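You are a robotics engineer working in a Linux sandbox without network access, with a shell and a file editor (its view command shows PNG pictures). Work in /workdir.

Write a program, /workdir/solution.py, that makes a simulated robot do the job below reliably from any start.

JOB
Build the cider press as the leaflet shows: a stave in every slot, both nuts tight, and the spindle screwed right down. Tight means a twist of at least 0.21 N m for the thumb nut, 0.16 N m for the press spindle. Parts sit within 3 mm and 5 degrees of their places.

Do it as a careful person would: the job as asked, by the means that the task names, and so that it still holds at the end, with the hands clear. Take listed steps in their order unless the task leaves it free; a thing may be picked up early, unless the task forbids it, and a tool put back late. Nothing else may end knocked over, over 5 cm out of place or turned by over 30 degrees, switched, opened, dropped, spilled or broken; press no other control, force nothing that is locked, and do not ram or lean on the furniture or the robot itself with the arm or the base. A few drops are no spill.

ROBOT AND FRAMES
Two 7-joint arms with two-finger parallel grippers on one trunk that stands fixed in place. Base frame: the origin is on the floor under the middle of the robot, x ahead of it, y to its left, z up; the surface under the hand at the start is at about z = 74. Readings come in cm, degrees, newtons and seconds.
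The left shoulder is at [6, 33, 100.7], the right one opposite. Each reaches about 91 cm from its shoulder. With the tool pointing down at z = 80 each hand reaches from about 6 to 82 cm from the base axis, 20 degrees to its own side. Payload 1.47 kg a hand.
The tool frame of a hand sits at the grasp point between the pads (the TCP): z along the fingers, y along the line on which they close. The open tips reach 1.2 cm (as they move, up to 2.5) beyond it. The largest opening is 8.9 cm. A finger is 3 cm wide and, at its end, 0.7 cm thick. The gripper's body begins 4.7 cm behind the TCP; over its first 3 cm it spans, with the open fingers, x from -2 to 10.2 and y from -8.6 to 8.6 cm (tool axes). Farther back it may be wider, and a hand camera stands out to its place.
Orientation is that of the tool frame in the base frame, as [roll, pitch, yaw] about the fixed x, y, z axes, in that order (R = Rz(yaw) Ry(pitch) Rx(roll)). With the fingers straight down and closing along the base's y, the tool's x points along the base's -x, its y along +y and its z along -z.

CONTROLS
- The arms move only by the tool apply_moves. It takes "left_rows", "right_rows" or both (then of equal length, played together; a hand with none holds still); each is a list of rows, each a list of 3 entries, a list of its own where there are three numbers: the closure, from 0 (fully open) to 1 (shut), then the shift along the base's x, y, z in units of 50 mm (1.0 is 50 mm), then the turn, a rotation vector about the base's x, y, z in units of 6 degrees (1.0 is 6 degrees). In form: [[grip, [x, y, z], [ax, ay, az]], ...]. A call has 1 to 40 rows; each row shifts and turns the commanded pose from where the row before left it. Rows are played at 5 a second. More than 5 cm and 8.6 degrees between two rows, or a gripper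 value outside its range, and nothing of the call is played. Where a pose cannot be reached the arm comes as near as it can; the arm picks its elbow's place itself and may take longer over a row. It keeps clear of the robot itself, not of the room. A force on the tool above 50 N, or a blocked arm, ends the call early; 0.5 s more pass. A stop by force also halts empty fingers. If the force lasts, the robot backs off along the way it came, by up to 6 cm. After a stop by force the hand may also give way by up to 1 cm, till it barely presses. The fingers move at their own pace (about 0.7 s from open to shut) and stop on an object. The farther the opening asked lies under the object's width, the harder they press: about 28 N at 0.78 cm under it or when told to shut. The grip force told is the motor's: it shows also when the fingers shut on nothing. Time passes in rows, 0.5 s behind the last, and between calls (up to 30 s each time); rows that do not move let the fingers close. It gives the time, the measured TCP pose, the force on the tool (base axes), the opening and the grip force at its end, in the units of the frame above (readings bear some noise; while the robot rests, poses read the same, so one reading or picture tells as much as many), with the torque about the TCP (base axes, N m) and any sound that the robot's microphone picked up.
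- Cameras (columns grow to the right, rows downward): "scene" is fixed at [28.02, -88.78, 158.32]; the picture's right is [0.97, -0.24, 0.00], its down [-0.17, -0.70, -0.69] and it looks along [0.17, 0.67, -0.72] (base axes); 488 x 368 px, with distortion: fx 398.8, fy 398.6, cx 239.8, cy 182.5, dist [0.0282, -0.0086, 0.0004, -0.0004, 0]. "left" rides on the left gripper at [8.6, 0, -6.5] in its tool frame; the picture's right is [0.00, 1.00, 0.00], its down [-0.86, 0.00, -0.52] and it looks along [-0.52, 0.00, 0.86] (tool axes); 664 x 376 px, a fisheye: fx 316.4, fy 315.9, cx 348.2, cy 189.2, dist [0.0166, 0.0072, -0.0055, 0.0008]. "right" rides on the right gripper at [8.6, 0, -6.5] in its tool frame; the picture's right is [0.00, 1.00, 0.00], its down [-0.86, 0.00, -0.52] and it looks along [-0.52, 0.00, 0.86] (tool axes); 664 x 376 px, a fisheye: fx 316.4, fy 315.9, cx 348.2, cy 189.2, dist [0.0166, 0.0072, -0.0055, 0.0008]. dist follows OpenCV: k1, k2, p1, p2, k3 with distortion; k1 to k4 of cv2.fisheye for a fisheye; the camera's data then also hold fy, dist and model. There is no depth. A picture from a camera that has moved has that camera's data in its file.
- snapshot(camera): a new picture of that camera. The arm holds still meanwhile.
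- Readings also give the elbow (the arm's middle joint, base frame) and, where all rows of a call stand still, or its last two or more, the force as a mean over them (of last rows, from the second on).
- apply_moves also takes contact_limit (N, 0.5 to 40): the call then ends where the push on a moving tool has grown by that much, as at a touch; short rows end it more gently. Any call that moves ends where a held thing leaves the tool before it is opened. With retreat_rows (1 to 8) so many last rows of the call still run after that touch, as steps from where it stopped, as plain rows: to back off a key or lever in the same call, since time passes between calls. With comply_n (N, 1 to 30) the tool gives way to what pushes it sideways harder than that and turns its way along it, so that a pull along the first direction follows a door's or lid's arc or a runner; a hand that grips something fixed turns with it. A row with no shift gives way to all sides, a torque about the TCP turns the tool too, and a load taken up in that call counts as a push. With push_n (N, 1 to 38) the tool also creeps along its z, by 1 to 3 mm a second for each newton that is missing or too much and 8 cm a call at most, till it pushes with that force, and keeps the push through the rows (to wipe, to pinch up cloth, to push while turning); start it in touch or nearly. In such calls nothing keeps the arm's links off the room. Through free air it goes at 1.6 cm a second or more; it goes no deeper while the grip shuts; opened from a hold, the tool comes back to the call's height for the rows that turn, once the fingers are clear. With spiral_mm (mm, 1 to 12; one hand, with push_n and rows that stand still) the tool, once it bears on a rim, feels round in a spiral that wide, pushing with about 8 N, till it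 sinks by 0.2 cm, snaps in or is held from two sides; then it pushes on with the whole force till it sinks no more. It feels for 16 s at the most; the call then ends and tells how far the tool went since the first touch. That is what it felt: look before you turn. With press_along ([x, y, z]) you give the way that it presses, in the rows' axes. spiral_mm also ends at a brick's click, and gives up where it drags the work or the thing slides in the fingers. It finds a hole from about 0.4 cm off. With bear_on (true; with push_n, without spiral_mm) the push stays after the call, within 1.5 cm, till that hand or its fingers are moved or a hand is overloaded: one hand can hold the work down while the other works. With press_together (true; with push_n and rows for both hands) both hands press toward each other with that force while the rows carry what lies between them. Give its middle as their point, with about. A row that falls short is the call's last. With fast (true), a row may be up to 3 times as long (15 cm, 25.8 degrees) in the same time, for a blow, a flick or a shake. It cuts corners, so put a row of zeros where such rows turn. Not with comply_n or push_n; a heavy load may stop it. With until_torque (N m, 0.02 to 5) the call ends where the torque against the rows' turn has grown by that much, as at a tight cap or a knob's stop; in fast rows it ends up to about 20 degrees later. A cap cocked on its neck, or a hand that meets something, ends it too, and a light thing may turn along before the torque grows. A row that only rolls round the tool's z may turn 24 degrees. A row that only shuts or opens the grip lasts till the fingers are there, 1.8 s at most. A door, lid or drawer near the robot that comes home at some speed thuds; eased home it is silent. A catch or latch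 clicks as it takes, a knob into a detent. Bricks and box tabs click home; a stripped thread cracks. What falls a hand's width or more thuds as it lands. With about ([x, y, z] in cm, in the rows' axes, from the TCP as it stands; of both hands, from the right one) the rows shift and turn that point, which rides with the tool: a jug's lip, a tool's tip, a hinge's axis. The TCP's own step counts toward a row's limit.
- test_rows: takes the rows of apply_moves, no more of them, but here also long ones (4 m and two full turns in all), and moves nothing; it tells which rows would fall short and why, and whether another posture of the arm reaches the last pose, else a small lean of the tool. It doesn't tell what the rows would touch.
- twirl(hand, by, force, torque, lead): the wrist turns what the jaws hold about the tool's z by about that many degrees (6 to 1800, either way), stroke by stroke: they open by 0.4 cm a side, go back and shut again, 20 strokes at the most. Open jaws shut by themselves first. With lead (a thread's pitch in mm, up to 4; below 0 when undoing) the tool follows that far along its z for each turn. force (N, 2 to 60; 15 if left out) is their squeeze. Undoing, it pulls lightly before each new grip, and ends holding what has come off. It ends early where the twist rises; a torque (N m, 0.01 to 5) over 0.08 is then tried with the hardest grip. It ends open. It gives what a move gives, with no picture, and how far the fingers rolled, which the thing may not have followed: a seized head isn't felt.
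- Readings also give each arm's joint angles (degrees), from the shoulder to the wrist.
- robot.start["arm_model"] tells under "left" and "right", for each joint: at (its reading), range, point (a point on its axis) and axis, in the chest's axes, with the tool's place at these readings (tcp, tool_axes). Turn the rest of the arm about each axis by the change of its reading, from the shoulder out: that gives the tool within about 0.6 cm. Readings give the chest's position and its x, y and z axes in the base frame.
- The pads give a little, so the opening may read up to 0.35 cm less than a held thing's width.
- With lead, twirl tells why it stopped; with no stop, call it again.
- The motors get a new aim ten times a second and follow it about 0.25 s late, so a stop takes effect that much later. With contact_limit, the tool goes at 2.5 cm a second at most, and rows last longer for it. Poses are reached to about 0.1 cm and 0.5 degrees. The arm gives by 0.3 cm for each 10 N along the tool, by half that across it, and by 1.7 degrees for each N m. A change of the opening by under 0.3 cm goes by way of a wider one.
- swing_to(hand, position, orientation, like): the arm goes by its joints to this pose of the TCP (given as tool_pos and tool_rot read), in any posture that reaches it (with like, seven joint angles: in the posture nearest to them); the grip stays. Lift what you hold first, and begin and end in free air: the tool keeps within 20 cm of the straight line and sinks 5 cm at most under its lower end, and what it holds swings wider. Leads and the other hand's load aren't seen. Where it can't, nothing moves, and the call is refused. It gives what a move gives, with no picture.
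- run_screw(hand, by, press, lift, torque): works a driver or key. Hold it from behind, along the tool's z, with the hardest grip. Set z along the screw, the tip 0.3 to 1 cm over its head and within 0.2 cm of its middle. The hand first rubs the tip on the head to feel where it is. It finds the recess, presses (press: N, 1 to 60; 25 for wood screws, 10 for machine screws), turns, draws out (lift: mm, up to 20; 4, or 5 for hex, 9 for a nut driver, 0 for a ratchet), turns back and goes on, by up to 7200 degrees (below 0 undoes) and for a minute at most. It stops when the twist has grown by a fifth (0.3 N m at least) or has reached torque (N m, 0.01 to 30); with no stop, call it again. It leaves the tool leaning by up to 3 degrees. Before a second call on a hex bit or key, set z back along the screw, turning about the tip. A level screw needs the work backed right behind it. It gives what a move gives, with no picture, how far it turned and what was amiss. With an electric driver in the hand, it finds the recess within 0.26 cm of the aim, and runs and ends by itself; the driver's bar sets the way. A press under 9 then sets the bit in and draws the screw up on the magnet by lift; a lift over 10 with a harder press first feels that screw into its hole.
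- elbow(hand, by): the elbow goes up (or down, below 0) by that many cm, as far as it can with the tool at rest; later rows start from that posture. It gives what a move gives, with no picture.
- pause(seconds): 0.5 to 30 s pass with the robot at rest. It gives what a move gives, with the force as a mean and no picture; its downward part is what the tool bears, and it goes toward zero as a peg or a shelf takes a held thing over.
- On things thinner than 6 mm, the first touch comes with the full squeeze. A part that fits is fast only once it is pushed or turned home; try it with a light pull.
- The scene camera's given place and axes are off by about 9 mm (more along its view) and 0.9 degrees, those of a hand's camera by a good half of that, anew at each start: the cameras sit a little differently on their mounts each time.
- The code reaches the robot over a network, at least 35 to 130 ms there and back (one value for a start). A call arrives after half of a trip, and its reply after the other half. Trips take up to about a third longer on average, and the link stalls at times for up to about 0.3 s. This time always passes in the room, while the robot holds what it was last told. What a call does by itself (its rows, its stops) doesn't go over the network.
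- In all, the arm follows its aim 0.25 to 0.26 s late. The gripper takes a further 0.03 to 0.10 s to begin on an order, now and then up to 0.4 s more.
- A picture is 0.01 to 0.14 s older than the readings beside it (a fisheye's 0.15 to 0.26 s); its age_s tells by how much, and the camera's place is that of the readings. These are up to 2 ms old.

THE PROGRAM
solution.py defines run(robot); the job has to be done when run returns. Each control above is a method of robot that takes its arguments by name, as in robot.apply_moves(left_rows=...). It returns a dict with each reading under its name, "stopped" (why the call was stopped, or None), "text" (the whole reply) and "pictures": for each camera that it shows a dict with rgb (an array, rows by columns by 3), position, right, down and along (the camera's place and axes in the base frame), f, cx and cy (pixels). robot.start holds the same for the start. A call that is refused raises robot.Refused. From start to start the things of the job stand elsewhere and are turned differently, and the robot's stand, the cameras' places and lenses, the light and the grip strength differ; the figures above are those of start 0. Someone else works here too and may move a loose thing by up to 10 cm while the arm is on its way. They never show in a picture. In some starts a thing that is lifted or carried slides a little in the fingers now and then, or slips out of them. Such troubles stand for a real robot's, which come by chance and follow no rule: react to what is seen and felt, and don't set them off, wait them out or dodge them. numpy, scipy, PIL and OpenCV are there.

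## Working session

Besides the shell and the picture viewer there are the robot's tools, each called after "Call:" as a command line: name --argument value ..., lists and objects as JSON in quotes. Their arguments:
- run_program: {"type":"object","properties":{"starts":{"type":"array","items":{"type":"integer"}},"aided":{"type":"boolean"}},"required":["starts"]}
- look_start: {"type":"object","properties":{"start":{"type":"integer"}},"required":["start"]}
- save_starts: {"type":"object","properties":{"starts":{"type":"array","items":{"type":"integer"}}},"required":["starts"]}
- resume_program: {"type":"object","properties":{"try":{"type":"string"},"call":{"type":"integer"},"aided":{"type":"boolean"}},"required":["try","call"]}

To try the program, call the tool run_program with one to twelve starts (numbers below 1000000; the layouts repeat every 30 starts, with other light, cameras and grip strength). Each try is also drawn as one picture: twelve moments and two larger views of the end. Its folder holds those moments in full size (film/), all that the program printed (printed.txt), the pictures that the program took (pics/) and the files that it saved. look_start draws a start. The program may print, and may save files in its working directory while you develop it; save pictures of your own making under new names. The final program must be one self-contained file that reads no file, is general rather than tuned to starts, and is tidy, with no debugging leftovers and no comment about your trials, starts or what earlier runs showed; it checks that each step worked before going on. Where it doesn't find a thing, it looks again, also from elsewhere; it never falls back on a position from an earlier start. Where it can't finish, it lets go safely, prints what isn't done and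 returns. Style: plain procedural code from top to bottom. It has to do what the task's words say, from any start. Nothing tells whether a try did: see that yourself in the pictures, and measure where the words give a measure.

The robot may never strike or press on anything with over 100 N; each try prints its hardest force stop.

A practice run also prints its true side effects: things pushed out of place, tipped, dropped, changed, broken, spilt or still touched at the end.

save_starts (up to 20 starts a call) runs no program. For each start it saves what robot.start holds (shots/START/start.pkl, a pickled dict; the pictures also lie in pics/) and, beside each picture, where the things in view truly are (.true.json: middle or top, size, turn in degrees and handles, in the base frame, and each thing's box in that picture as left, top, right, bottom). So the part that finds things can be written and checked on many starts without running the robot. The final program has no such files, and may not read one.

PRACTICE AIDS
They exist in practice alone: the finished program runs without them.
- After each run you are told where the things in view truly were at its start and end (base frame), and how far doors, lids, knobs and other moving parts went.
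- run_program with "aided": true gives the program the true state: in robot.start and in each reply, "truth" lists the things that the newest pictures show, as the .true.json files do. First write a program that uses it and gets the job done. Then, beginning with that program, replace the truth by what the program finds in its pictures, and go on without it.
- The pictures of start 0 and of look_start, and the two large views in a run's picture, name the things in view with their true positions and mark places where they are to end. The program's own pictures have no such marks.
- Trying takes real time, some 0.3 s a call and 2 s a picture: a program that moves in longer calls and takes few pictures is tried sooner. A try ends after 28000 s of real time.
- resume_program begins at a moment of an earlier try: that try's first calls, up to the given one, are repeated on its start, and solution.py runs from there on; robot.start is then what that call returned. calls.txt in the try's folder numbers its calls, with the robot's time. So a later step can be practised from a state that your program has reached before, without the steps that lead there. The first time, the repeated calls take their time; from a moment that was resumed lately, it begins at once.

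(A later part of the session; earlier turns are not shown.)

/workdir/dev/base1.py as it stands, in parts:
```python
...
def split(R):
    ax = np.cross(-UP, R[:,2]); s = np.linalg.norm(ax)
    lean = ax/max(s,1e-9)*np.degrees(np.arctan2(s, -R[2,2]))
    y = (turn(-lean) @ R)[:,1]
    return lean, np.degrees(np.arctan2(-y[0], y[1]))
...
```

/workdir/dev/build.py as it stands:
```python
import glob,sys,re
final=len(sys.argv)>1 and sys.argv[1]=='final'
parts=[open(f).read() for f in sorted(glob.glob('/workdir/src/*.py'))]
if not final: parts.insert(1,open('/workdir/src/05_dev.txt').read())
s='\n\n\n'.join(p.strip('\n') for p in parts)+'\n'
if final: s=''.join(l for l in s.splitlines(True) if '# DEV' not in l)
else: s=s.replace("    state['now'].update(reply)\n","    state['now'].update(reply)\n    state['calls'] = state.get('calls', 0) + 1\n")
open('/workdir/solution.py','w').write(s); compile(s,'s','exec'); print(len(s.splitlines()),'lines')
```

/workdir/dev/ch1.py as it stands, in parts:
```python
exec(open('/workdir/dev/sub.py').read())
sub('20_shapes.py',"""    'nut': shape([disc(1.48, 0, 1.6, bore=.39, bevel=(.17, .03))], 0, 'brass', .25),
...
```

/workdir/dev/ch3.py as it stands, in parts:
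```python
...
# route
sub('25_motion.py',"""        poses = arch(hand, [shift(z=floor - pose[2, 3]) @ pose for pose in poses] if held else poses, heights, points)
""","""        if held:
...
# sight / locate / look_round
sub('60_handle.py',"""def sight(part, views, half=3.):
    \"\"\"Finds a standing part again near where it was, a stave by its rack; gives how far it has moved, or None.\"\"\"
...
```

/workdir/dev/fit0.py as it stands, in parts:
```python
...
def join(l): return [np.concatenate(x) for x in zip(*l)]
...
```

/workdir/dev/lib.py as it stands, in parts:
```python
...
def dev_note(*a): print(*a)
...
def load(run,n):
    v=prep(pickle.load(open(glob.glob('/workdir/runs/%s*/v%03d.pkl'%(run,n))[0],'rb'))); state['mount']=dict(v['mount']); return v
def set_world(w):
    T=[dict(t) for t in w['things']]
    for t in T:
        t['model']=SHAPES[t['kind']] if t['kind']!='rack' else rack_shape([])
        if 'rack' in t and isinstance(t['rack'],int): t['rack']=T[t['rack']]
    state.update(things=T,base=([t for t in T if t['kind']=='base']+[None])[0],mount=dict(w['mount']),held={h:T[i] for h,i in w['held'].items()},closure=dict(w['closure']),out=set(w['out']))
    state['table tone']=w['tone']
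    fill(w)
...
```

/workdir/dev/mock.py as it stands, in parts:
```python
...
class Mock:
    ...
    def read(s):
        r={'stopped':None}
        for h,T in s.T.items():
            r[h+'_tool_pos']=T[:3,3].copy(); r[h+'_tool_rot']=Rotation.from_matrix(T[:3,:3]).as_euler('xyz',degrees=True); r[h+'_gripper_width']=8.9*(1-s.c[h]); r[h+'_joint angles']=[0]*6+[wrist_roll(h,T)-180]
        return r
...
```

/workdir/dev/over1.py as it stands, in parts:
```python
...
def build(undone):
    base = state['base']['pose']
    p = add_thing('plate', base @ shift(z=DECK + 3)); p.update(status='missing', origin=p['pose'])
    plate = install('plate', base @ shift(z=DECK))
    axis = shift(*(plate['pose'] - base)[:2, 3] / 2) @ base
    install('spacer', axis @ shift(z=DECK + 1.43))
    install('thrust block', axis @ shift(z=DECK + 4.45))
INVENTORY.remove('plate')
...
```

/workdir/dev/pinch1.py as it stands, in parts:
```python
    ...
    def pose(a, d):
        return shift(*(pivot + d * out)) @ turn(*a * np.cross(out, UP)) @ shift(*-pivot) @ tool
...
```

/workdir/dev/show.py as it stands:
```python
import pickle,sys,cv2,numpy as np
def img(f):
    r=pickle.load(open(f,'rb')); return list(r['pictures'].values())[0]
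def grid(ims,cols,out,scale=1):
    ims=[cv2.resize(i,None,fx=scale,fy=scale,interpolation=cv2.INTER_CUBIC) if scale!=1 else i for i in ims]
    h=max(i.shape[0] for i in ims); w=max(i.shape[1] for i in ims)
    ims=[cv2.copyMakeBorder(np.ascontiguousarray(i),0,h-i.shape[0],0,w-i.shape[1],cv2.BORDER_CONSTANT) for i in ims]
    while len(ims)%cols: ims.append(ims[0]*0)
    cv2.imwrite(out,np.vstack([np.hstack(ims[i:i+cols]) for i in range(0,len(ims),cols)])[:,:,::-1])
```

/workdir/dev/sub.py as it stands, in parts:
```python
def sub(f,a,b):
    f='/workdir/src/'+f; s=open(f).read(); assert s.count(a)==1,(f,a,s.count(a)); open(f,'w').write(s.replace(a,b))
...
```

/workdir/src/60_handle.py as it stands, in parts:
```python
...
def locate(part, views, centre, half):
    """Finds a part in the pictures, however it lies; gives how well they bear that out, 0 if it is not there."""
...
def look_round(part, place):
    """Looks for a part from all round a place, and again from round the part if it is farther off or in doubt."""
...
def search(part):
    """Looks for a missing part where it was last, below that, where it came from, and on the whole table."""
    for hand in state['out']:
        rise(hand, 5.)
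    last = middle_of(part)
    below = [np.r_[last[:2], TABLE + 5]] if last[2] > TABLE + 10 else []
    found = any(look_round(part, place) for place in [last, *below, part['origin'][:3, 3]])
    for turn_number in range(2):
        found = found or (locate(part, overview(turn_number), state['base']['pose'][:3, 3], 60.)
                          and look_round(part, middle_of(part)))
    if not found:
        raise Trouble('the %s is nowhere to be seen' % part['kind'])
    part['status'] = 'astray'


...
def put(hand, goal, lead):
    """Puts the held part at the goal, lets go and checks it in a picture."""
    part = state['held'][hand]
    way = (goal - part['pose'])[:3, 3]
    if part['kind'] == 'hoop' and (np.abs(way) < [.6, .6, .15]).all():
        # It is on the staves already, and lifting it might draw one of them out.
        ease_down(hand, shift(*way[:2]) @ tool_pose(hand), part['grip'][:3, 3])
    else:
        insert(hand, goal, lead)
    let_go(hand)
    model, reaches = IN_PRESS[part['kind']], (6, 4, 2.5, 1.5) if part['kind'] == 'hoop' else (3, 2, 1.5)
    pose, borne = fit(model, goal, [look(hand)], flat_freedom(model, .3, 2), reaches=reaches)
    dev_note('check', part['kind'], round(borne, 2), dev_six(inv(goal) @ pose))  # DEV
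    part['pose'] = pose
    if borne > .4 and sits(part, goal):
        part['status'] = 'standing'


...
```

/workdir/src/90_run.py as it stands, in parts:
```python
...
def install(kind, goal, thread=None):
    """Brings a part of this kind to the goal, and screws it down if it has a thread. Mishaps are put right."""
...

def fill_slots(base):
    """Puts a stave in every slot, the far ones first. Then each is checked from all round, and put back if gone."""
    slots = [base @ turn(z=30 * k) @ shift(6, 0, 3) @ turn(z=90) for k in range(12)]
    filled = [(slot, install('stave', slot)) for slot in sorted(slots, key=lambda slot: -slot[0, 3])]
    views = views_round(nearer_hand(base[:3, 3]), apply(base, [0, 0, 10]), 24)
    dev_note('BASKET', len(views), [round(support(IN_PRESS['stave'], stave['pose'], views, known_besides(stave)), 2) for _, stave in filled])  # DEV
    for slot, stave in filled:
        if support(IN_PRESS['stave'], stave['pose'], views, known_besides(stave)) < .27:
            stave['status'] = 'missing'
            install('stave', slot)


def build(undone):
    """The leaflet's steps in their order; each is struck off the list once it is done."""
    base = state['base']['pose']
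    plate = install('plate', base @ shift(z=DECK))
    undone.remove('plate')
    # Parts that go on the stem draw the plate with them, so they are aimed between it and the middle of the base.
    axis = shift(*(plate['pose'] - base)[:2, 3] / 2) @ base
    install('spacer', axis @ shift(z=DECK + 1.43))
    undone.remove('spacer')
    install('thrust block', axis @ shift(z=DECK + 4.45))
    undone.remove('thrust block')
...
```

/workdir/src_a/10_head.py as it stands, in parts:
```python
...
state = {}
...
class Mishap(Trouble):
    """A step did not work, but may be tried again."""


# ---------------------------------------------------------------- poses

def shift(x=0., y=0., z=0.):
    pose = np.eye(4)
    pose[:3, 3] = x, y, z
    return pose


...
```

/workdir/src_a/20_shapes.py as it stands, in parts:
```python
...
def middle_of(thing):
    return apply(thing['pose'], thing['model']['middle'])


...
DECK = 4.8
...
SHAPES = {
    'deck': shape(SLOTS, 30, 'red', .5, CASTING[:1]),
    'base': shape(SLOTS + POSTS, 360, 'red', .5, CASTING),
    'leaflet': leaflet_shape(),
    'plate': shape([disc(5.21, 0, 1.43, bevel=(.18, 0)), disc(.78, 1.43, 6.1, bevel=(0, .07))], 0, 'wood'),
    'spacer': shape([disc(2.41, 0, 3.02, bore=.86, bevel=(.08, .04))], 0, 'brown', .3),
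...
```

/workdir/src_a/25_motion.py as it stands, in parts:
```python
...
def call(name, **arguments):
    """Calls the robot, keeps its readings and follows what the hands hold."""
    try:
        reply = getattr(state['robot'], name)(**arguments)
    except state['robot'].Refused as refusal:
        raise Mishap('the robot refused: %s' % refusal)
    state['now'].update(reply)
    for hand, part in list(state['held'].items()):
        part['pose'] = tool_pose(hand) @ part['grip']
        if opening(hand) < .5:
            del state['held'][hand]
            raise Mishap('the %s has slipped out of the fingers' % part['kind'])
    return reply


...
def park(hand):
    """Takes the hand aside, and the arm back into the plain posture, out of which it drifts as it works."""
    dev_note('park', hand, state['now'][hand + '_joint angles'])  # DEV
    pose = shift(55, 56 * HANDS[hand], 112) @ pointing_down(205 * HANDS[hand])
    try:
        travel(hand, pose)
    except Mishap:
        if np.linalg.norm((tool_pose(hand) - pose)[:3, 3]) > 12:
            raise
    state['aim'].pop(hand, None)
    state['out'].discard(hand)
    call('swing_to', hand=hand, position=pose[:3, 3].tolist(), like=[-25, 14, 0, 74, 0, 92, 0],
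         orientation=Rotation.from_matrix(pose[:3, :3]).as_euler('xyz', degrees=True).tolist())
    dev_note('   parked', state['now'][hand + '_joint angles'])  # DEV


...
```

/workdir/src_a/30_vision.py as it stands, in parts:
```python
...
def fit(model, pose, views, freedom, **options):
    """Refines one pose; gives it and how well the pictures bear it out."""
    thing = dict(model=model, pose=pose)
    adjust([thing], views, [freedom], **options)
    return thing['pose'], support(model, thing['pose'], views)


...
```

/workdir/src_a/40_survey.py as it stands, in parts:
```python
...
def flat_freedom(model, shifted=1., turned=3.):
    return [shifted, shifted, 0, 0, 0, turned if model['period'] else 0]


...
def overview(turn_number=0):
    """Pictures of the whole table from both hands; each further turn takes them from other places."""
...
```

```bash
cd /workdir && cat src/20_shapes.py | sed -n 60,193p; cat src/30_vision.py
```

```text
    return level & (radius < solid['radius'] - solid['lobes']) & (radius >= solid['bore'])


def cloud(solid, spacing):
    """Points all through a solid, its edges included."""
    half = solid['half'] if 'half' in solid else [solid['radius'] + solid['lobes']] * 2
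    spans = (-half[0], half[0]), (-half[1], half[1]), (solid['low'], solid['high'])
    fewest = (2, 2, 2) if 'half' in solid else (7, 7, 2)
    axes = [np.linspace(a, b, int(np.clip((b - a) / spacing + 2, least, 20))) for (a, b), least in zip(spans, fewest)]
    points = np.stack(np.meshgrid(*axes), -1).reshape(-1, 3)
    if 'radius' in solid:
        radius = np.maximum(np.hypot(points[:, 0], points[:, 1]), 1e-9)
        points[:, :2] *= (np.minimum(radius, half[0]) / radius)[:, None]
    return apply(solid['pose'], points)


def shape(solids, period, tint, spacing=.4, bulk=()):
    """period: the turn after which the thing looks the same (0 if it is round); bulk: solids with no clear edges."""
    edges = np.concatenate([edges_of(solid, spacing) for solid in solids])
    solids = [solid for solid in (*solids, *bulk) if solid['high'] > solid['low']]
    faces = []
    for solid in solids:
        ring = .6 * rim(solid, (solid.get('radius', 0) + solid.get('bore', 0)) / 1.2, 4 * spacing)[0]
        faces.append(apply(solid['pose'], ring + UP * solid['high']))
    widest = max(solids, key=lambda solid: solid.get('radius') or solid['half'].max())
    return dict(solids=solids, edges=edges, faces=np.concatenate(faces), period=period, tint=tint, spacing=spacing,
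                clouds=[cloud(solid, 1.3) for solid in solids], widest=widest,
                middle=UP * (widest['low'] + widest['high']) / 2)


def upper_part(model, low):
    """The model with only those edges and outlines that lie above low."""
    return dict(model, edges=model['edges'][model['edges'][:, 0, 2] > low],
                solids=[solid for solid in model['solids'] if solid['high'] > low])


def middle_of(thing):
    return apply(thing['pose'], thing['model']['middle'])


def points_of(thing):
    return np.concatenate(thing['model']['clouds'])


def upside_down(model):
    return shift(*model['middle']) @ turn(x=180) @ shift(*-model['middle'])


def occupied(points, things):
    """Which of the points lie inside one of the things."""
    taken = np.zeros(points.shape[:-1], bool)
    for thing in things:
        local = apply(inv(thing['pose']), points)
        for solid in thing['model']['solids']:
            taken |= inside(solid, local)
    return taken


def rack_shape(full):
    """A rack with a stave standing at each of the given places."""
    solids = [block(6.3, 4.8, 0, 2.42)]
    for at in RACK_PLACES:
        solids.append(block(1.18, .48, 2.42, 10.6, at) if at in full else block(1.3, .6, 2.42, 2.42, at))
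    return shape(solids, 180 if len(full) in (0, 6) else 360, 'wood', .7)


def leaflet_shape():
    """It is found by the foot of its sloping sheet; as an obstacle it is a flight of steps."""
    foot = shape([dict(block(5., 21., -.1, 0), pose=turn(y=-61) @ shift(5.))], 120, 'white', 1.)
    steps = [block(13 - .6 * k, 21.3, 0, 2.2 * (k + 1), (13 + .6 * k, 0)) for k in range(12)]
    return dict(foot, edges=foot['edges'][foot['edges'][:, 0, 2] < 8], clouds=[cloud(step, 30.) for step in steps])


def fingertip(width):
    """How far the tips reach beyond the TCP at this opening."""
    return np.sqrt(5.5 ** 2 - (width / 2 - .9) ** 2) - 3


def finger_solids(width):
    tip = fingertip(width)
    return [block(1.5, thick / 2, low, high, (0, side * (width + thick) / 2))
            for side in (-1, 1) for thick, low, high in ((.7, tip - 1, tip), (1.3, -2, tip - 1))]


def knuckle_solids(width):
    return [block(.8, .5, -6, -1.9 - .65 * step, (0, side * min(width / 2 + 1.8 + .95 * step, 8.1)))
            for side in (-1, 1) for step in range(4)]


HAND_BODY = [block(2.3, 5.2, -8.5, -4.7), block(3.7, 5.2, -15, -8.5), block(1.3, 1.7, -15, -8.5, (-4.3, 0)),
             block(4.4, 2., -10, -6., (6.8, 0)), disc(5.5, -28, -15)]
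CAMERA_MOUNT = shift(8.6, 0, -6.5) @ turn(z=90) @ turn(x=-31.13)
DECK = 4.8
POST = 10.4
STUD_TOP = 18.6
SPINDLE_START = 14.25
SPOUT_TIP = -11.15, 0., 1.8
RACK_PLACES = [(x, y) for y in (-2.9, 2.9) for x in (-4., 0., 4.)]
SLOTS = [block(.52, 1.22, DECK, DECK, (6, 0), 30 * k) for k in range(12)]
POSTS = [disc(radius, low, high, at=(0, side * POST))
         for side in (-1, 1) for radius, low, high in ((.8, 3, 15), (.39, 15, STUD_TOP))]
CASTING = [disc(8.5, 0, DECK - .05), block(1.9, 12., 0, 2.5), block(2., .8, 0, 3.5, (-10.5, 0))]
CASTING += [block(10.5, 1., 0, 1.5, yaw=yaw) for yaw in (-37, 37)]
# Limits of log(red / green), log(green / blue) and log(green), each less the table's.
TINTS = {
    'table': ((-.1, -.15, -1), (.07, .15, .8)),
    'red': ((.4, -.3, -3), (3, .4, .3)),
    'wood': ((.17, -.02, -1.8), (.9, .9, .5)),
    'brown': ((.2, -.1, -2.5), (.9, .6, -.25)),
    'black': ((-.15, -.4, -4), (.35, .15, -.5)),
    'brass': ((.1, .25, -1.6), (.9, 3, .6)),
    'white': ((.05, -.25, -.5), (.35, .05, .7)),
}
SHAPES = {
    'deck': shape(SLOTS, 30, 'red', .5, CASTING[:1]),
    'base': shape(SLOTS + POSTS, 360, 'red', .5, CASTING),
    'leaflet': leaflet_shape(),
    'plate': shape([disc(5.21, 0, 1.43, bevel=(.18, 0)), disc(.78, 1.43, 6.1, bevel=(0, .07))], 0, 'wood'),
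    'spacer': shape([disc(2.41, 0, 3.02, bore=.86, bevel=(.08, .04))], 0, 'brown', .3),
    'thrust block': shape([disc(1.86, 0, 2.6), disc(.87, 0, 0)], 0, 'black', .3, [disc(.5, 2.6, 3.2)]),
    'stave': shape([block(1.18, .48, 0, 9.6)], 180, 'wood', .22),
    'hoop': shape([disc(7.2, 0, 2.05, bore=5.6)], 0, 'red', .7),
    'beam': shape([block(12.2, 1.8, 0, 2.22), disc(1.6, 2.22, 2.6, bore=.74), disc(.74, 0, 0)]
                  + [disc(.455, z, z, at=(x, 0)) for x in (-POST, POST) for z in (0, 2.22)], 180, 'wood', .6),
    'nut': shape([disc(.39, 0, 0), disc(.82, 0, .5), disc(1.45, .5, 1.6, bore=.39, bevel=(.05, .04))], 0, 'brass', .25),
    'spindle': shape([disc(.55, .2, 5.), disc(1.27, 5., 6.37), disc(2.45, 6.37, 7.7, lobes=.24, bevel=(.06, .05))],
                     60, 'red', .3),
    'rack': rack_shape(RACK_PLACES),
    'arm base': shape([disc(9., 0, 38)], 0, 'white', 3.),
    'holder': shape([block(3.48, 3.48, 0, 4.62), block(.78, .78, 4.62, 4.62)], 90, 'wood', .6),
}

# What is seen of a part from above once it is in the press.
IN_PRESS = dict(SHAPES, stave=upper_part(SHAPES['stave'], 8.6), spindle=upper_part(SHAPES['spindle'], 6.4))

# ---------------------------------------------------------------- seeing

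def look(hand):
    """A picture from a hand at rest, with what is needed to measure in it."""
    picture = call('snapshot', camera=hand)['pictures'][hand]
    view = dict(picture, hand=hand, tool=tool_pose(hand), width=opening(hand))
    dev_keep(view)  # DEV
    return dict(view, tone=16 * np.sqrt(picture['rgb'].astype(np.float32) + 4))


def camera_pose(view):
    return view['tool'] @ state['mount'][view['hand']]


def project(view, points, camera=None):
    """Where points of the base frame appear in a fisheye picture."""
    camera = camera_pose(view) if camera is None else camera
    local = (points - camera[:3, 3]) @ camera[:3, :3]
    off_axis = np.maximum(np.hypot(local[..., 0], local[..., 1]), 1e-9)
    angle = np.minimum(np.arctan2(off_axis, local[..., 2]), 1.4)
    scale = angle * np.polyval([*view['dist'][::-1], 1], angle ** 2) / off_axis
    return local[..., :2] * scale[..., None] * [view['f'], view['fy']] + [view['cx'], view['cy']]


def sample(image, pixels):
    pixels = pixels.astype(np.float32)
    return cv2.remap(image, pixels[..., 0], pixels[..., 1], cv2.INTER_LINEAR)


def clear_pixels(view):
    """1 where the picture shows the room, 0 at its border and behind the fingers."""
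    if 'clear' not in view:
        rows, columns = np.indices(view['rgb'].shape[:2])
        clear = np.pad(np.ones_like(rows[3:-3, 3:-3], np.uint8), 3)
        clear[np.hypot(columns - view['cx'], rows - view['cy']) > 1.02 * view['f']] = 0
        for solid in finger_solids(view['width']) + knuckle_solids(view['width']):
            corners = project(view, apply(view['tool'], cloud(solid, 2.)))
            cv2.fillConvexPoly(clear, cv2.convexHull(np.round(corners).astype(np.int32)), 0)
        view['clear'] = cv2.erode(clear, np.ones((5, 5), np.uint8)).astype(np.float32)
    return view['clear']


def visible_edges(model, eye):
    """Points and directions of the edges and outlines that are seen from eye, all in the thing's frame."""
    points, directions, first, second = model['edges'].transpose(1, 0, 2)
    to_eye = unit(eye - points)
    facing = np.maximum((to_eye * first).sum(1), (to_eye * second).sum(1)) > .12
    points, directions = list(points[facing]), list(directions[facing])
    for solid in model['solids']:
        if 'radius' in solid and not solid['lobes']:
            away = (eye - solid['pose'][:3, 3])[:2]
            if np.hypot(*away) > 1.3 * solid['radius']:
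                for side in -1, 1:
                    angle = np.arctan2(away[1], away[0]) + side * np.arccos(solid['radius'] / np.hypot(*away))
                    foot = solid['pose'][:3, 3] + solid['radius'] * np.array([np.cos(angle), np.sin(angle), 0])
                    heights = np.arange(solid['low'] + .4, solid['high'] - .3, 1.5 * model['spacing'])
                    points += [foot + UP * z for z in heights]
                    directions += [UP] * len(heights)
    points, directions = np.reshape(points, (-1, 3)), np.reshape(directions, (-1, 3))
    rays = points[:, None] + unit(eye - points)[:, None] * np.arange(.3, 12, .4)[:, None]
    hidden = occupied(rays, [dict(model=model, pose=np.eye(4))]).any(1)
    return points[~hidden], directions[~hidden]


def match_edges(view, model, pose, reach):
    """Looks for the picture's edge within reach pixels of each edge point of the model."""
    points, directions = visible_edges(model, (inv(pose) @ camera_pose(view))[:3, 3])
    pixels = project(view, apply(pose, points))
    along = unit(project(view, apply(pose, points + .01 * directions)) - pixels)
    shown = sample(clear_pixels(view), np.r_[pixels, [[0, 0]]][None])[0, :-1] > .99
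    points, pixels, along = points[shown], pixels[shown], along[shown]
    normals = along[:, ::-1] * [1, -1]
    if not len(points):
        return points, pixels, normals, np.zeros(0), np.zeros(0, bool)
    steps = np.arange(-reach - 2, reach + 2.01, .25)
    lines = pixels[:, None] + normals[:, None] * steps[:, None]
    profiles = sum(sample(view['tone'], lines + along[:, None] * side) for side in (-1, 0, 1)) / 3
    slope = 4 * np.linalg.norm(ndimage.gaussian_filter1d(profiles, 2.8, axis=1, order=1, mode='nearest'), axis=2)
    peaks = slope * (slope >= ndimage.maximum_filter1d(slope, 3, axis=1))
    best = (peaks * np.exp(-.5 * (steps / reach) ** 2))[:, 8:-8].argmax(1) + 8
    row = np.arange(len(points))
    before, top, after = slope[row, best - 1], slope[row, best], slope[row, best + 1]
    offsets = steps[best] + .25 * np.clip((before - after) / (2 * (before - 2 * top + after) - 1e-9), -1, 1)
    return points, pixels + normals * offsets[:, None], normals, offsets, peaks[row, best] > 5


def pixel_rates(view, points, normals, axes):
    """How fast points move along their normals in the picture as they shift along and turn about axes."""
    moved = project(view, points + .01 * axes[:3, :3].T[:, None]) - project(view, points)
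    rates = 100 * (moved * normals).sum(2).T
    return np.c_[rates, np.radians(np.cross(apply(inv(axes), points), rates))]


def adjust(things, views, freedoms, reaches=(6, 4, 2.5, 1.5, 1.5), axes=None, mounts=False, errors=None):
    """Moves the things, and with mounts the cameras on their hands, till their edges meet the pictures'.

    A freedom says how far a thing may be off: three shifts and three turns, in its own frame or in axes.
    errors gives, view by view, how the things seem to be displaced at first.
    """
    scale = np.concatenate([*freedoms, np.full(12, .5 * mounts)])
    slots = {hand: 6 * (len(things) + k) for k, hand in enumerate(HANDS)}
    total = np.zeros(len(scale))
    total[-12:] = np.concatenate([six_of(inv(CAMERA_MOUNT) @ state['mount'][hand]) / .5 for hand in HANDS])
    for reach in reaches:
        rows, gaps = [], []
        for k, thing in enumerate(things):
            for number, view in enumerate(views):
                start = errors[number] @ thing['pose'] if errors and reach == reaches[0] else thing['pose']
                points, pixels, normals, _, seen = match_edges(view, thing['model'], start, reach)
                points, pixels, normals = apply(thing['pose'], points[seen]), pixels[seen], normals[seen]
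                row = np.zeros((len(points), len(scale)))
                row[:, 6 * k:6 * k + 6] = pixel_rates(view, points, normals, thing['pose'] if axes is None else axes)
                if mounts:
                    row[:, slots[view['hand']]:][:, :6] = -pixel_rates(view, points, normals, camera_pose(view))
                rows.append(row * scale)
                gaps.append(((pixels - project(view, points)) * normals).sum(1))
        rows, gaps, step = np.concatenate(rows), np.concatenate(gaps), np.zeros(len(scale))
        for width in np.geomspace(2 * reach, max(.4, reach / 5), 8):
            weighted = rows.T / (1 + ((gaps - rows @ step) / width) ** 2)
            step = np.linalg.solve(weighted @ rows + np.eye(len(scale)), weighted @ gaps - total)
        total += step
        for k, thing in enumerate(things):
            frame = thing['pose'] if axes is None else axes
            thing['pose'] = frame @ nudge((step * scale)[6 * k:]) @ inv(frame) @ thing['pose']
        for hand, slot in slots.items():
            state['mount'][hand] = state['mount'][hand] @ nudge((step * scale)[slot:])


def fit(model, pose, views, freedom, **options):
    """Refines one pose; gives it and how well the pictures bear it out."""
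    thing = dict(model=model, pose=pose)
    adjust([thing], views, [freedom], **options)
    return thing['pose'], support(model, thing['pose'], views)


def best_of(model, poses, views):
    return max(poses, key=lambda pose: support(model, pose, views))


def edge_hits(model, pose, views, known=()):
    """For each edge point of the model that no known thing hides, whether it lies on an edge in the picture."""
    hits = []
    for view in views:
        eye = camera_pose(view)[:3, 3]
        near = max(.9, .06 * view['f'] / np.linalg.norm(eye - pose[:3, 3]))
        points, _, _, offsets, seen = match_edges(view, model, pose, 2 * near)
        rays = eye + (apply(pose, points) - eye)[:, None] * np.linspace(.5, .985, 25)[:, None]
        hits += list((seen & (np.abs(offsets) < near))[~occupied(rays, known).any(1)])
    return np.array(hits)


def support(model, pose, views, known=()):
    hits = edge_hits(model, pose, views, known)
    return hits.sum() / max(len(hits), .2 * len(model['edges']))


def plane(xs, ys, z):
    return np.stack([*np.meshgrid(xs, ys, indexing='ij'), np.full((len(xs), len(ys)), z)], -1).astype(np.float32)


def table_tone(views):
    """The colour of the table top in these pictures: that of the greener half of it."""
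    points = plane(np.arange(44., 76.), np.arange(-45., 45.), TABLE)
    tones = np.concatenate([sample(view['tone'], project(view, points))[sample(clear_pixels(view),
                            project(view, points)) > .99] for view in views])
    green = tones[:, 1] / tones[:, 0]
    return np.median(tones[green > np.median(green)], 0)


def has_tint(tones, hand, tint):
    """Which pixels have the named colour, judged against the table's in the same camera."""
    red, green, blue = np.moveaxis(2 * np.log(np.maximum(tones, 1) / state['table tone'][hand]), -1, 0)
    looks = np.stack([red - green, green - blue, green], -1)
    return ((looks > TINTS[tint][0]) & (looks < TINTS[tint][1])).all(-1)


def from_above(views, xs, ys, z, tint):
    """The level z as the pictures show it: its edges, with their angles doubled, and where it has the tint."""
    points = plane(xs, ys, z)
    edges = colour = count = 0
    for view in views:
        pixels = project(view, points)
        cell = (xs[1] - xs[0]) * view['f'] / max(camera_pose(view)[2, 3] - z, 5.)
        level = sample(cv2.GaussianBlur(view['tone'], (0, 0), max(.4 * cell, .5)), pixels)
        clear = cv2.erode(sample(clear_pixels(view), pixels), np.ones((3, 3))) > .99
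        doubled = ((cv2.Sobel(level, -1, 0, 1) + 1j * cv2.Sobel(level, -1, 1, 0)) ** 2).sum(2) / 64
        edges = edges + clear * doubled / (np.abs(doubled) + 10 ** 2)
        colour = colour + clear * has_tint(level, view['hand'], tint)
        count = count + clear
    count = np.maximum(count, min(len(views), 2))
    return (edges / count).astype(np.complex64), (colour / count).astype(np.float32)


def candidates(model, views, centre, half):
    """The five likeliest poses of a thing that stands on the table within half of centre, each with a score."""
    points, directions = visible_edges(model, 500 * UP)
    level = np.flatnonzero(np.abs(directions[:, 2]) < .3)
    level = level[np.linspace(0, len(level) - 1, min(len(level), 110)).astype(int)]
    normals = np.exp(-2j * np.radians(heading(directions[level].T) + 90))
    points = np.r_[points[level], model['faces']] + TABLE * UP
    radius = np.hypot(points[:, 0], points[:, 1]).max()
    step = np.clip(radius / 28, .2, .6)
    margin = int(radius / step) + 2
    xs, ys = [c + step * np.arange(-int(h / step) - margin, int(h / step) + margin + 1) for c, h in zip(centre, half)]
    heights = np.round(points[:, 2] / (2 * step)) * 2 * step
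    fields = {z: from_above(views, xs, ys, points[heights == z, 2].mean(), model['tint']) for z in set(heights)}
    period = max(model['period'], 1)
    yaws = np.arange(-period / 2, period / 2, np.degrees(1.6 * step / radius))
    scores = []
    for yaw in yaws:
        cells = np.round(apply(turn(z=yaw), points)[:, :2] / step).astype(int) + margin
        windows = [np.s_[i:i + len(xs) - 2 * margin, j:j + len(ys) - 2 * margin] for i, j in cells]
        turned = (normals * np.exp(-2j * np.radians(yaw))).astype(np.complex64)
        edges = sum((fields[z][0][window] * normal).real for z, window, normal in zip(heights, windows, turned))
        colour = sum(fields[z][1][window] for z, window in list(zip(heights, windows))[len(level):])
        scores.append(edges / len(level) * (.1 + colour / len(model['faces'])))
    best, turned = np.max(scores, 0), np.argmax(scores, 0)
    peaks = np.argwhere(best == ndimage.maximum_filter(best, int(2.5 / step)))
    peaks = sorted(peaks.tolist(), key=lambda cell: -best[tuple(cell)])[:5]
    return [(best[i, j], shift(xs[i + margin], ys[j + margin], TABLE) @ turn(z=yaws[turned[i, j]])) for i, j in peaks]
```

```bash
cd /workdir && cat dev/sub.py dev/with.py && python3 - <<'EOF'
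exec(open('dev/sub.py').read())
sub('10_head', '''    """A step did not work, but may be tried again."""
''', '''    """A step did not work, but may be tried again."""


class Refusal(Mishap):
    """The robot refused a call, so nothing has moved."""
''')
sub('25_motion', "raise Mishap('the robot refused: %s' % refusal)", "raise Refusal('the robot refused: %s' % refusal)")
sub('25_motion', '''    call('swing_to', hand=hand, position=pose[:3, 3].tolist(), like=[-25, 14, 0, 74, 0, 92, 0],
         orientation=Rotation.from_matrix(pose[:3, :3]).as_euler('xyz', degrees=True).tolist())
''', '''    # From a posture that is far off, the robot finds its way only in stages.
    joints = state['now'][hand + '_joint angles']
    for like in np.linspace(joints, [-25, 14, 0, 74, 0, 92, 0], 2 + int(abs(joints[2]) / 45))[1:]:
        with contextlib.suppress(Refusal):
            call('swing_to', hand=hand, position=pose[:3, 3].tolist(), like=like.tolist(),
                 orientation=Rotation.from_matrix(pose[:3, :3]).as_euler('xyz', degrees=True).tolist())
''')
sub('60_handle', '''        found = found or (locate(part, overview(turn_number), state['base']['pose'][:3, 3], 60.)
                          and look_round(part, middle_of(part)))
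''', '''        if not found:
            borne = locate(part, overview(turn_number), state['base']['pose'][:3, 3], 60.)
            found = borne and (look_round(part, middle_of(part)) or borne > .7)
''')
sub('60_handle', '''    if part['kind'] == 'hoop' and (np.abs(way) < [.6, .6, .15]).all():
        # It is on the staves already, and lifting it might draw one of them out.
''', '''    if part['kind'] in ('hoop', 'thrust block') and (np.abs(way) < [.6, .6, .15]).all():
        # It is on the staves or the stem already, and is only slid to the middle, taking them along.
''')
sub('90_run', '''            stave['status'] = 'missing'
            install('stave', slot)

''', '''            stave['status'] = 'missing'
            install('stave', slot)
    return views


def centre_stack(top, goal, views):
    """Draws the stack in the basket back to the middle by its top part, if the pictures show it knocked aside."""
    top['pose'], borne = fit(top['model'], top['pose'], views, flat_freedom(top['model']))
    dev_note('STACK', round(borne, 2), (top['pose'] - goal)[:3, 3])  # DEV
    if borne < .4 or np.hypot(*(top['pose'] - goal)[:2, 3]) > .18:
        top['status'] = 'missing' if borne < .4 else 'astray'
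        install(top['kind'], goal)

''')
sub('90_run', "    install('thrust block', axis @", "    top = install('thrust block', axis @")
sub('90_run', "    fill_slots(base)\n", "    views = fill_slots(base)\n    centre_stack(top, base @ shift(z=DECK + 4.45), views)\n")
EOF
grep -n "def flat_freedom" -A6 src/*.py; cat dev/lib.py | head -60; ls runs | grep "^03[12]"
```

```text
def sub(f,a,b):
    f='/workdir/src/'+f; s=open(f).read(); assert s.count(a)==1,(f,a,s.count(a)); open(f,'w').write(s.replace(a,b))
def between(f,a,b,new):
    f='/workdir/src/'+f; s=open(f).read(); assert s.count(a)==1,(f,a,s.count(a)); i=s.index(a); j=s.index(b,i); open(f,'w').write(s[:i]+new+s[j:])
import sys,subprocess
subprocess.run(['python3','/workdir/dev/build.py'])
s=open('/workdir/solution.py').read()+'\n\n'+open('/workdir/dev/harness.py').read()+'\n\n'+open(sys.argv[1]).read()
for a in sys.argv[2:]: s+='\n'+a+'\n'
open('/workdir/solution.py','w').write(s); compile(s,'s','exec')
src/40_survey.py:13:def flat_freedom(model, shifted=1., turned=3.):
src/40_survey.py-14-    return [shifted, shifted, 0, 0, 0, turned if model['period'] else 0]
src/40_survey.py-15-
src/40_survey.py-16-
src/40_survey.py-17-def find(model, views, centre=(58, -5), half=(42, 68), own=(), expected=None):
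src/40_survey.py-18-    """The pose of a thing in the pictures, at a place that no other known thing takes; None if there is none."""
src/40_survey.py-19-    taken = [thing for thing in state['things'] if not any(thing is other for other in own)]
import sys,glob,pickle,time
import numpy as np
from scipy.optimize import least_squares
np.set_printoptions(precision=2,suppress=True,linewidth=200)
for f in sorted(glob.glob('/workdir/src/*.py')): exec(compile(open(f).read(),f,'exec'))
def dev_note(*a): print(*a)
def dev_keep(v): pass
np.set_printoptions(legacy='1.25')
sys.path.insert(0,'/workdir/dev')
from show import grid
NOM=shift(8.6,0,-6.5)@turn(z=90)@turn(x=-31.13)
def prep(v):
    v['tone']=(16*np.sqrt(v['rgb'].astype(np.float32)+4)).astype(np.float32); return v
def old(f):
    r=pickle.load(open('/workdir/runs/'+f+'.pkl','rb')); h,p=list(r['pictures'].items())[0]
    t=shift(*r[h+'_tool_pos']); t[:3,:3]=Rotation.from_euler('xyz',r[h+'_tool_rot'],degrees=True).as_matrix()
    return prep(dict(p,hand=h,tool=t,width=r[h+'_gripper_width']))
def mount0():
    mr,br,ml,bl=pickle.load(open('/workdir/dev/cal2.pkl','rb')); mr=[-.38,-.19,-.49,-.01,-.22,.3]; state['mount']={'left':NOM@nudge(ml),'right':NOM@nudge(mr)}
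def draw(v,model,pose,size=150,sc=3):
    P,px,n,off,seen=match_edges(v,model,pose,2); uv=project(v,apply(pose,P))
    c=project(v,apply(pose,model['middle'])) if not len(uv) else uv.mean(0); h=size//2
    m=np.clip(c,[h,h],[664-h,376-h]).astype(int)-h
    im=v['rgb'].copy(); im[clear_pixels(v)<.5]=im[clear_pixels(v)<.5]*.6+[0,0,70]
    im=cv2.resize(im[m[1]:m[1]+size,m[0]:m[0]+size],None,fx=sc,fy=sc,interpolation=cv2.INTER_CUBIC)
    for p,o,s in zip((uv-m+.5)*sc-.5,off,seen): cv2.circle(im,tuple(np.round(p).astype(int)),1,(0,0,255) if s and abs(o)<1 else (255,0,255),-1)
    return im
def six(T): return np.r_[T[:3,3],rotvec(T)]
def load(run,n):
    v=prep(pickle.load(open(glob.glob('/workdir/runs/%s*/v%03d.pkl'%(run,n))[0],'rb'))); state['mount']=dict(v['mount']); return v
def set_world(w):
    T=[dict(t) for t in w['things']]
    for t in T:
        t['model']=SHAPES[t['kind']] if t['kind']!='rack' else rack_shape([])
        if 'rack' in t and isinstance(t['rack'],int): t['rack']=T[t['rack']]
    state.update(things=T,base=([t for t in T if t['kind']=='base']+[None])[0],mount=dict(w['mount']),held={h:T[i] for h,i in w['held'].items()},closure=dict(w['closure']),out=set(w['out']))
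    state['table tone']=w['tone']
    fill(w)
def loadw(run,n):
    v=load(run,n); set_world(v['world']); return v
def fill(w):
    for t in state['things']: t.setdefault('status', 'installed' if 'home' in t else 'standing')
    P = np.concatenate([apply(t['pose'], t['model']['edges'][:, 0])[:, :2] for t in state['things'] if t['kind'] not in ('arm base', 'leaflet', 'stave')])
    state['table'] = w.get('table') or (P.min(0), P.max(0)); state['random'] = np.random.default_rng(0)
def dev_truth(*a): pass
def dev_six(T): return six(T)
031_start240
031_start241
031_start242
031_start258
031_start259
031_start261
031_start263
031_start264
031_start265
031_start266
031_start267
031_start269
032_start303
032_start304
032_start305
032_start307
032_start308
032_start310
032_start311
032_start317
032_start320
032_start322
032_start326
032_start328Traceback (most recent call last):
  File "<stdin>", line 2, in <module>
  File "<string>", line 2, in sub
FileNotFoundError: [Errno 2] No such file or directory: '/workdir/src/10_head'
```

```bash
cd /workdir && grep -c "Refusal\|centre_stack" src/*.py
```

```text
src/10_head.py:0
src/20_shapes.py:0
src/25_motion.py:0
src/30_vision.py:0
src/35_hunt.py:0
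src/40_survey.py:0
src/50_plan.py:0
src/60_handle.py:0
src/90_run.py:0
```

```bash
cd /workdir && python3 - <<'EOF'
exec(open('dev/sub.py').read())
sub('10_head.py', '''    """A step did not work, but may be tried again."""
''', '''    """A step did not work, but may be tried again."""


class Refusal(Mishap):
    """The robot refused a call, so nothing has moved."""
''')
sub('25_motion.py', "raise Mishap('the robot refused: %s' % refusal)", "raise Refusal('the robot refused: %s' % refusal)")
sub('25_motion.py', '''    call('swing_to', hand=hand, position=pose[:3, 3].tolist(), like=[-25, 14, 0, 74, 0, 92, 0],
         orientation=Rotation.from_matrix(pose[:3, :3]).as_euler('xyz', degrees=True).tolist())
''', '''    # From a posture that is far off, the robot finds its way only in stages.
    joints = state['now'][hand + '_joint angles']
    for like in np.linspace(joints, [-25, 14, 0, 74, 0, 92, 0], 2 + int(abs(joints[2]) / 45))[1:]:
        with contextlib.suppress(Refusal):
            call('swing_to', hand=hand, position=pose[:3, 3].tolist(), like=like.tolist(),
                 orientation=Rotation.from_matrix(pose[:3, :3]).as_euler('xyz', degrees=True).tolist())
''')
sub('60_handle.py', '''        found = found or (locate(part, overview(turn_number), state['base']['pose'][:3, 3], 60.)
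                          and look_round(part, middle_of(part)))
''', '''        if not found:
            borne = locate(part, overview(turn_number), state['base']['pose'][:3, 3], 60.)
            found = borne and (look_round(part, middle_of(part)) or borne > .7)
''')
sub('60_handle.py', '''    if part['kind'] == 'hoop' and (np.abs(way) < [.6, .6, .15]).all():
        # It is on the staves already, and lifting it might draw one of them out.
''', '''    if part['kind'] in ('hoop', 'thrust block') and (np.abs(way) < [.6, .6, .15]).all():
        # It is on the staves or the stem already, and is only slid to the middle, taking them along.
''')
sub('90_run.py', '''            stave['status'] = 'missing'
            install('stave', slot)

''', '''            stave['status'] = 'missing'
            install('stave', slot)
    return views


def centre_stack(top, goal, views):
    """Draws the stack in the basket back to the middle by its top part, if the pictures show it knocked aside."""
    top['pose'], borne = fit(top['model'], top['pose'], views, flat_freedom(top['model']))
    dev_note('STACK', round(borne, 2), (top['pose'] - goal)[:3, 3])  # DEV
    if borne < .4 or np.hypot(*(top['pose'] - goal)[:2, 3]) > .18:
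        top['status'] = 'missing' if borne < .4 else 'astray'
        install(top['kind'], goal)

''')
sub('90_run.py', "    install('thrust block', axis @", "    top = install('thrust block', axis @")
sub('90_run.py', "    fill_slots(base)\n", "    views = fill_slots(base)\n    centre_stack(top, base @ shift(z=DECK + 4.45), views)\n")
EOF
cat > dev/stack1.py <<'EOF'
exec(open('/workdir/dev/lib.py').read())
import re,os
for d in sorted(glob.glob('/workdir/runs/03[12]_*')):
    L=open(d+'/log.txt').read().splitlines()
    i=[k for k,l in enumerate(L) if 'BASKET' in l]
    if not i: print(d,'none'); continue
    n=int(L[i[0]].split('BASKET')[1].split()[0])
    ps=[int(l.split('picture')[1]) for l in L[:i[0]] if '] picture' in l][-n:]
    run=os.path.basename(d)
    views=[load(run,p) for p in ps]; set_world(views[-1]['world'])
    base=state['base']['pose']; out=[]
    for kind,z in (('thrust block',4.45),('spacer',1.43)):
        goal=base@shift(z=DECK+z); m=SHAPES[kind]
        for st in (shift(),shift(.25,.15)):
            p,b=fit(m,st@goal,views,flat_freedom(m))
            out.append('%s %.2f'%(np.round((p-goal)[:2,3],2),b))
    print(run,n,' | '.join(out))
EOF
python3 dev/stack1.py
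```

```text
/workdir/runs/031_start240 none
/workdir/runs/031_start241 none
/workdir/runs/031_start242 none
/workdir/runs/031_start258 none
/workdir/runs/031_start259 none
/workdir/runs/031_start261 none
/workdir/runs/031_start263 none
/workdir/runs/031_start264 none
/workdir/runs/031_start265 none
/workdir/runs/031_start266 none
/workdir/runs/031_start267 none
/workdir/runs/031_start269 none
/workdir/runs/032_start303 none
/workdir/runs/032_start304 none
/workdir/runs/032_start305 none
/workdir/runs/032_start307 none
/workdir/runs/032_start308 none
/workdir/runs/032_start310 none
/workdir/runs/032_start311 none
/workdir/runs/032_start317 none
/workdir/runs/032_start320 none
/workdir/runs/032_start322 none
/workdir/runs/032_start326 none
/workdir/runs/032_start328 none
```

```bash
cd /workdir && grep -l BASKET runs/*/log.txt; ls runs | grep "^03[3-8]"; grep -v "candidate" runs/032_start303/log.txt | grep -B14 "PLAN hoop" | cut -c1-150 | head -30; ls runs/037_start410 runs/037_start410/pics | head -20
```

```text
runs/033_start330/log.txt
runs/033_start332/log.txt
runs/033_start339/log.txt
runs/033_start341/log.txt
runs/033_start343/log.txt
runs/033_start345/log.txt
runs/033_start348/log.txt
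runs/033_start351/log.txt
runs/033_start356/log.txt
runs/033_start358/log.txt
runs/033_start359/log.txt
033_start330
033_start332
033_start339
033_start341
033_start343
033_start345
033_start348
033_start351
033_start355
033_start356
033_start358
033_start359
034_start258
034_start348
034_start351
034_start355
034_start356
034_start358
035_start348
036_start258
036_start351
036_start378
036_start381
037_start400
037_start401
037_start402
037_start403
037_start404
037_start405
037_start406
037_start407
037_start408
037_start409
037_start410
037_start411
038_start407
[405 837s] PLAN stave right 1.5 1.0 1.6 lead 1.8 leans [0, 0] [ 42.5  -10.    77.    -0.    -0.   -90.01]
[409 842s] joints right [1.0, 5.4, 0.1, 120.2, 0.1, 54.6, 0.9]
[410 842s] picture 66
[410 842s] sight stave 0.01 [  53.92  -32.11   74.     -0.     -0.   -179.39]
[413 847s] picture 67
[413 847s] sight stave 0.09 [  53.86  -32.15   74.     -0.     -0.   -179.11]
[413 847s] grip error [ 0.08 -0.01 -0.03 -0.1   0.1   0.09]
[414 849s] gripped 1.01 28.0 [-0.4, -0.5, -0.5]
[417 857s] joints right [20.0, -7.9, 11.5, 123.4, 1.9, 64.5, -59.2]
[423 866s]    ease 0 [-0.03 -0.03  0.05] [0.   0.   0.11]
[424 871s] stopped 
[424 871s] slide 0.03 [0.0, -0.2, 0.3] [0.0, 0.08, -0.02]
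[427 874s] picture 68
[427 874s] check stave 0.56 [-0.05  0.05  0.    0.    0.    1.64]
[427 874s] PLAN hoop right 0.5 1.81 1.6 lead 1.05 leans [0, 0] [  48.5   -10.     85.55   -0.     -0.   -150.01]
runs/037_start410:
calls.txt
film
film.png
pics
printed.txt
solution.py

runs/037_start410/pics:
000_left.json
000_left.png
000_right.json
000_right.png
000_scene.json
000_scene.png
010_left.json
010_left.png
013_left.json
013_left.png
017_left.json
```

```bash
cd /workdir && sed -i 's#03\[12\]_\*#033_*#' dev/stack1.py && python3 dev/stack1.py; cat dev/harness.py | head -50
```

```text
033_start330 5 [-0.07  0.  ] 0.85 | [-0.07  0.  ] 0.85 | [-0.06  0.01] 0.45 | [-0.06  0.01] 0.45
033_start332 5 [-0.04 -0.  ] 0.85 | [-0.04 -0.  ] 0.85 | [-0.04  0.  ] 0.48 | [-0.04  0.  ] 0.48
033_start339 5 [0.11 0.09] 0.80 | [0.11 0.09] 0.80 | [0.01 0.07] 0.47 | [0.01 0.07] 0.48
033_start341 5 [0.1 0. ] 0.85 | [0.1 0. ] 0.85 | [ 0.03 -0.04] 0.47 | [ 0.03 -0.04] 0.47
033_start343 5 [ 0.13 -0.06] 0.82 | [ 0.13 -0.06] 0.82 | [ 0.13 -0.03] 0.49 | [ 0.13 -0.03] 0.49
033_start345 5 [0.01 0.07] 0.85 | [0.01 0.07] 0.85 | [0.04 0.17] 0.49 | [0.04 0.17] 0.49
033_start348 5 [ 0.07 -0.08] 0.82 | [ 0.07 -0.08] 0.82 | [-0.06 -0.14] 0.50 | [-0.05 -0.14] 0.50
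033_start351 5 [-0.1  -0.03] 0.80 | [-0.1  -0.03] 0.80 | [-0.03  0.05] 0.48 | [-0.03  0.05] 0.48
/workdir/runs/033_start355 none
033_start356 5 [-0.02  0.14] 0.79 | [-0.02  0.14] 0.79 | [-0.01  0.02] 0.52 | [-0.01  0.02] 0.52
033_start358 5 [ 0.1 -0. ] 0.84 | [ 0.1 -0. ] 0.84 | [0.18 0.04] 0.50 | [0.18 0.04] 0.50
033_start359 5 [-0.12 -0.05] 0.78 | [-0.12 -0.04] 0.78 | [-0.    0.01] 0.42 | [-0.01  0.01] 0.43
# appended to the dev build: python3 dev/with.py dev/xxx.py
def dev_resume(robot, path):
    w = pickle.load(open(path, 'rb')); w = w.get('world', w)
    T = [dict(t) for t in w['things']]
    for t in T:
        t['model'] = SHAPES[t['kind']] if t['kind'] != 'rack' else rack_shape([])
        if 'rack' in t and isinstance(t['rack'], int): t['rack'] = T[t['rack']]
    state.clear()
    state.update(robot=robot, now=dict(robot.start), aim={}, things=T, base=[t for t in T if t['kind'] == 'base'][0], mount=dict(w['mount']),
                 held={h: T[i] for h, i in w['held'].items()}, closure=dict(w['closure']), out=set(w['out']))
    state['table tone'] = w['tone']
    fill(w)
    call('pause', seconds=.5)
def dev_goals():
    b = state['base']['pose']
    G = {'plate': shift(z=DECK), 'spacer': shift(z=6.2), 'thrust block': shift(z=9.2), 'hoop': shift(z=11.55), 'beam': turn(z=90) @ shift(z=15), 'nut': shift(0, POST, 18), 'spindle': shift(z=14.2)}
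    G = {k: b @ p for k, p in G.items()}
    G['stave'] = [b @ turn(z=30 * k) @ shift(6, 0, 3) @ turn(z=90) for k in range(12)]
    return G
def dev_drop(hand, poses, fraction, step):
    """moves along the route and opens the fingers on the way"""
    if poses[0][2, 3] > tool_pose(hand)[2, 3] + .3: move(hand, poses[:1], step=2.)
    rows, last = [], state['aim'].pop(hand, tool_pose(hand))
    for pose in poses[1:-1]:
        way, angle = (pose - last)[:3, 3], rotvec(pose @ inv(last))
        count = int(max(np.linalg.norm(way) / step, np.linalg.norm(angle) / 8.2)) + 1
        rows += [[state['closure'][hand], list(way / count / 5), list(angle / count / 6)]] * count
        last = pose
    n = int(np.clip(len(rows) * fraction, 1, 35)); c = float(np.clip(1 - (opening(hand) + 1.5) / 8.9, 0, 1))
    rows = rows[:n] + [[c, r[1], r[2]] for r in rows[n:n + 3]] + [[c, [0, 0, 0], [0, 0, 0]]] * 2
    state['closure'][hand] = c
    call('apply_moves', **{hand + '_rows': rows})
    dev_note('DEV DROP at', dev_six(tool_pose(hand)), n, len(rows))
def fill(w):
    for t in state['things']: t.setdefault('status', 'installed' if 'home' in t else 'standing')
    P = np.concatenate([apply(t['pose'], t['model']['edges'][:, 0])[:, :2] for t in state['things'] if t['kind'] not in ('arm base', 'leaflet', 'stave')])
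    state['table'] = w.get('table') or (P.min(0), P.max(0)); state['random'] = np.random.default_rng(0)
```

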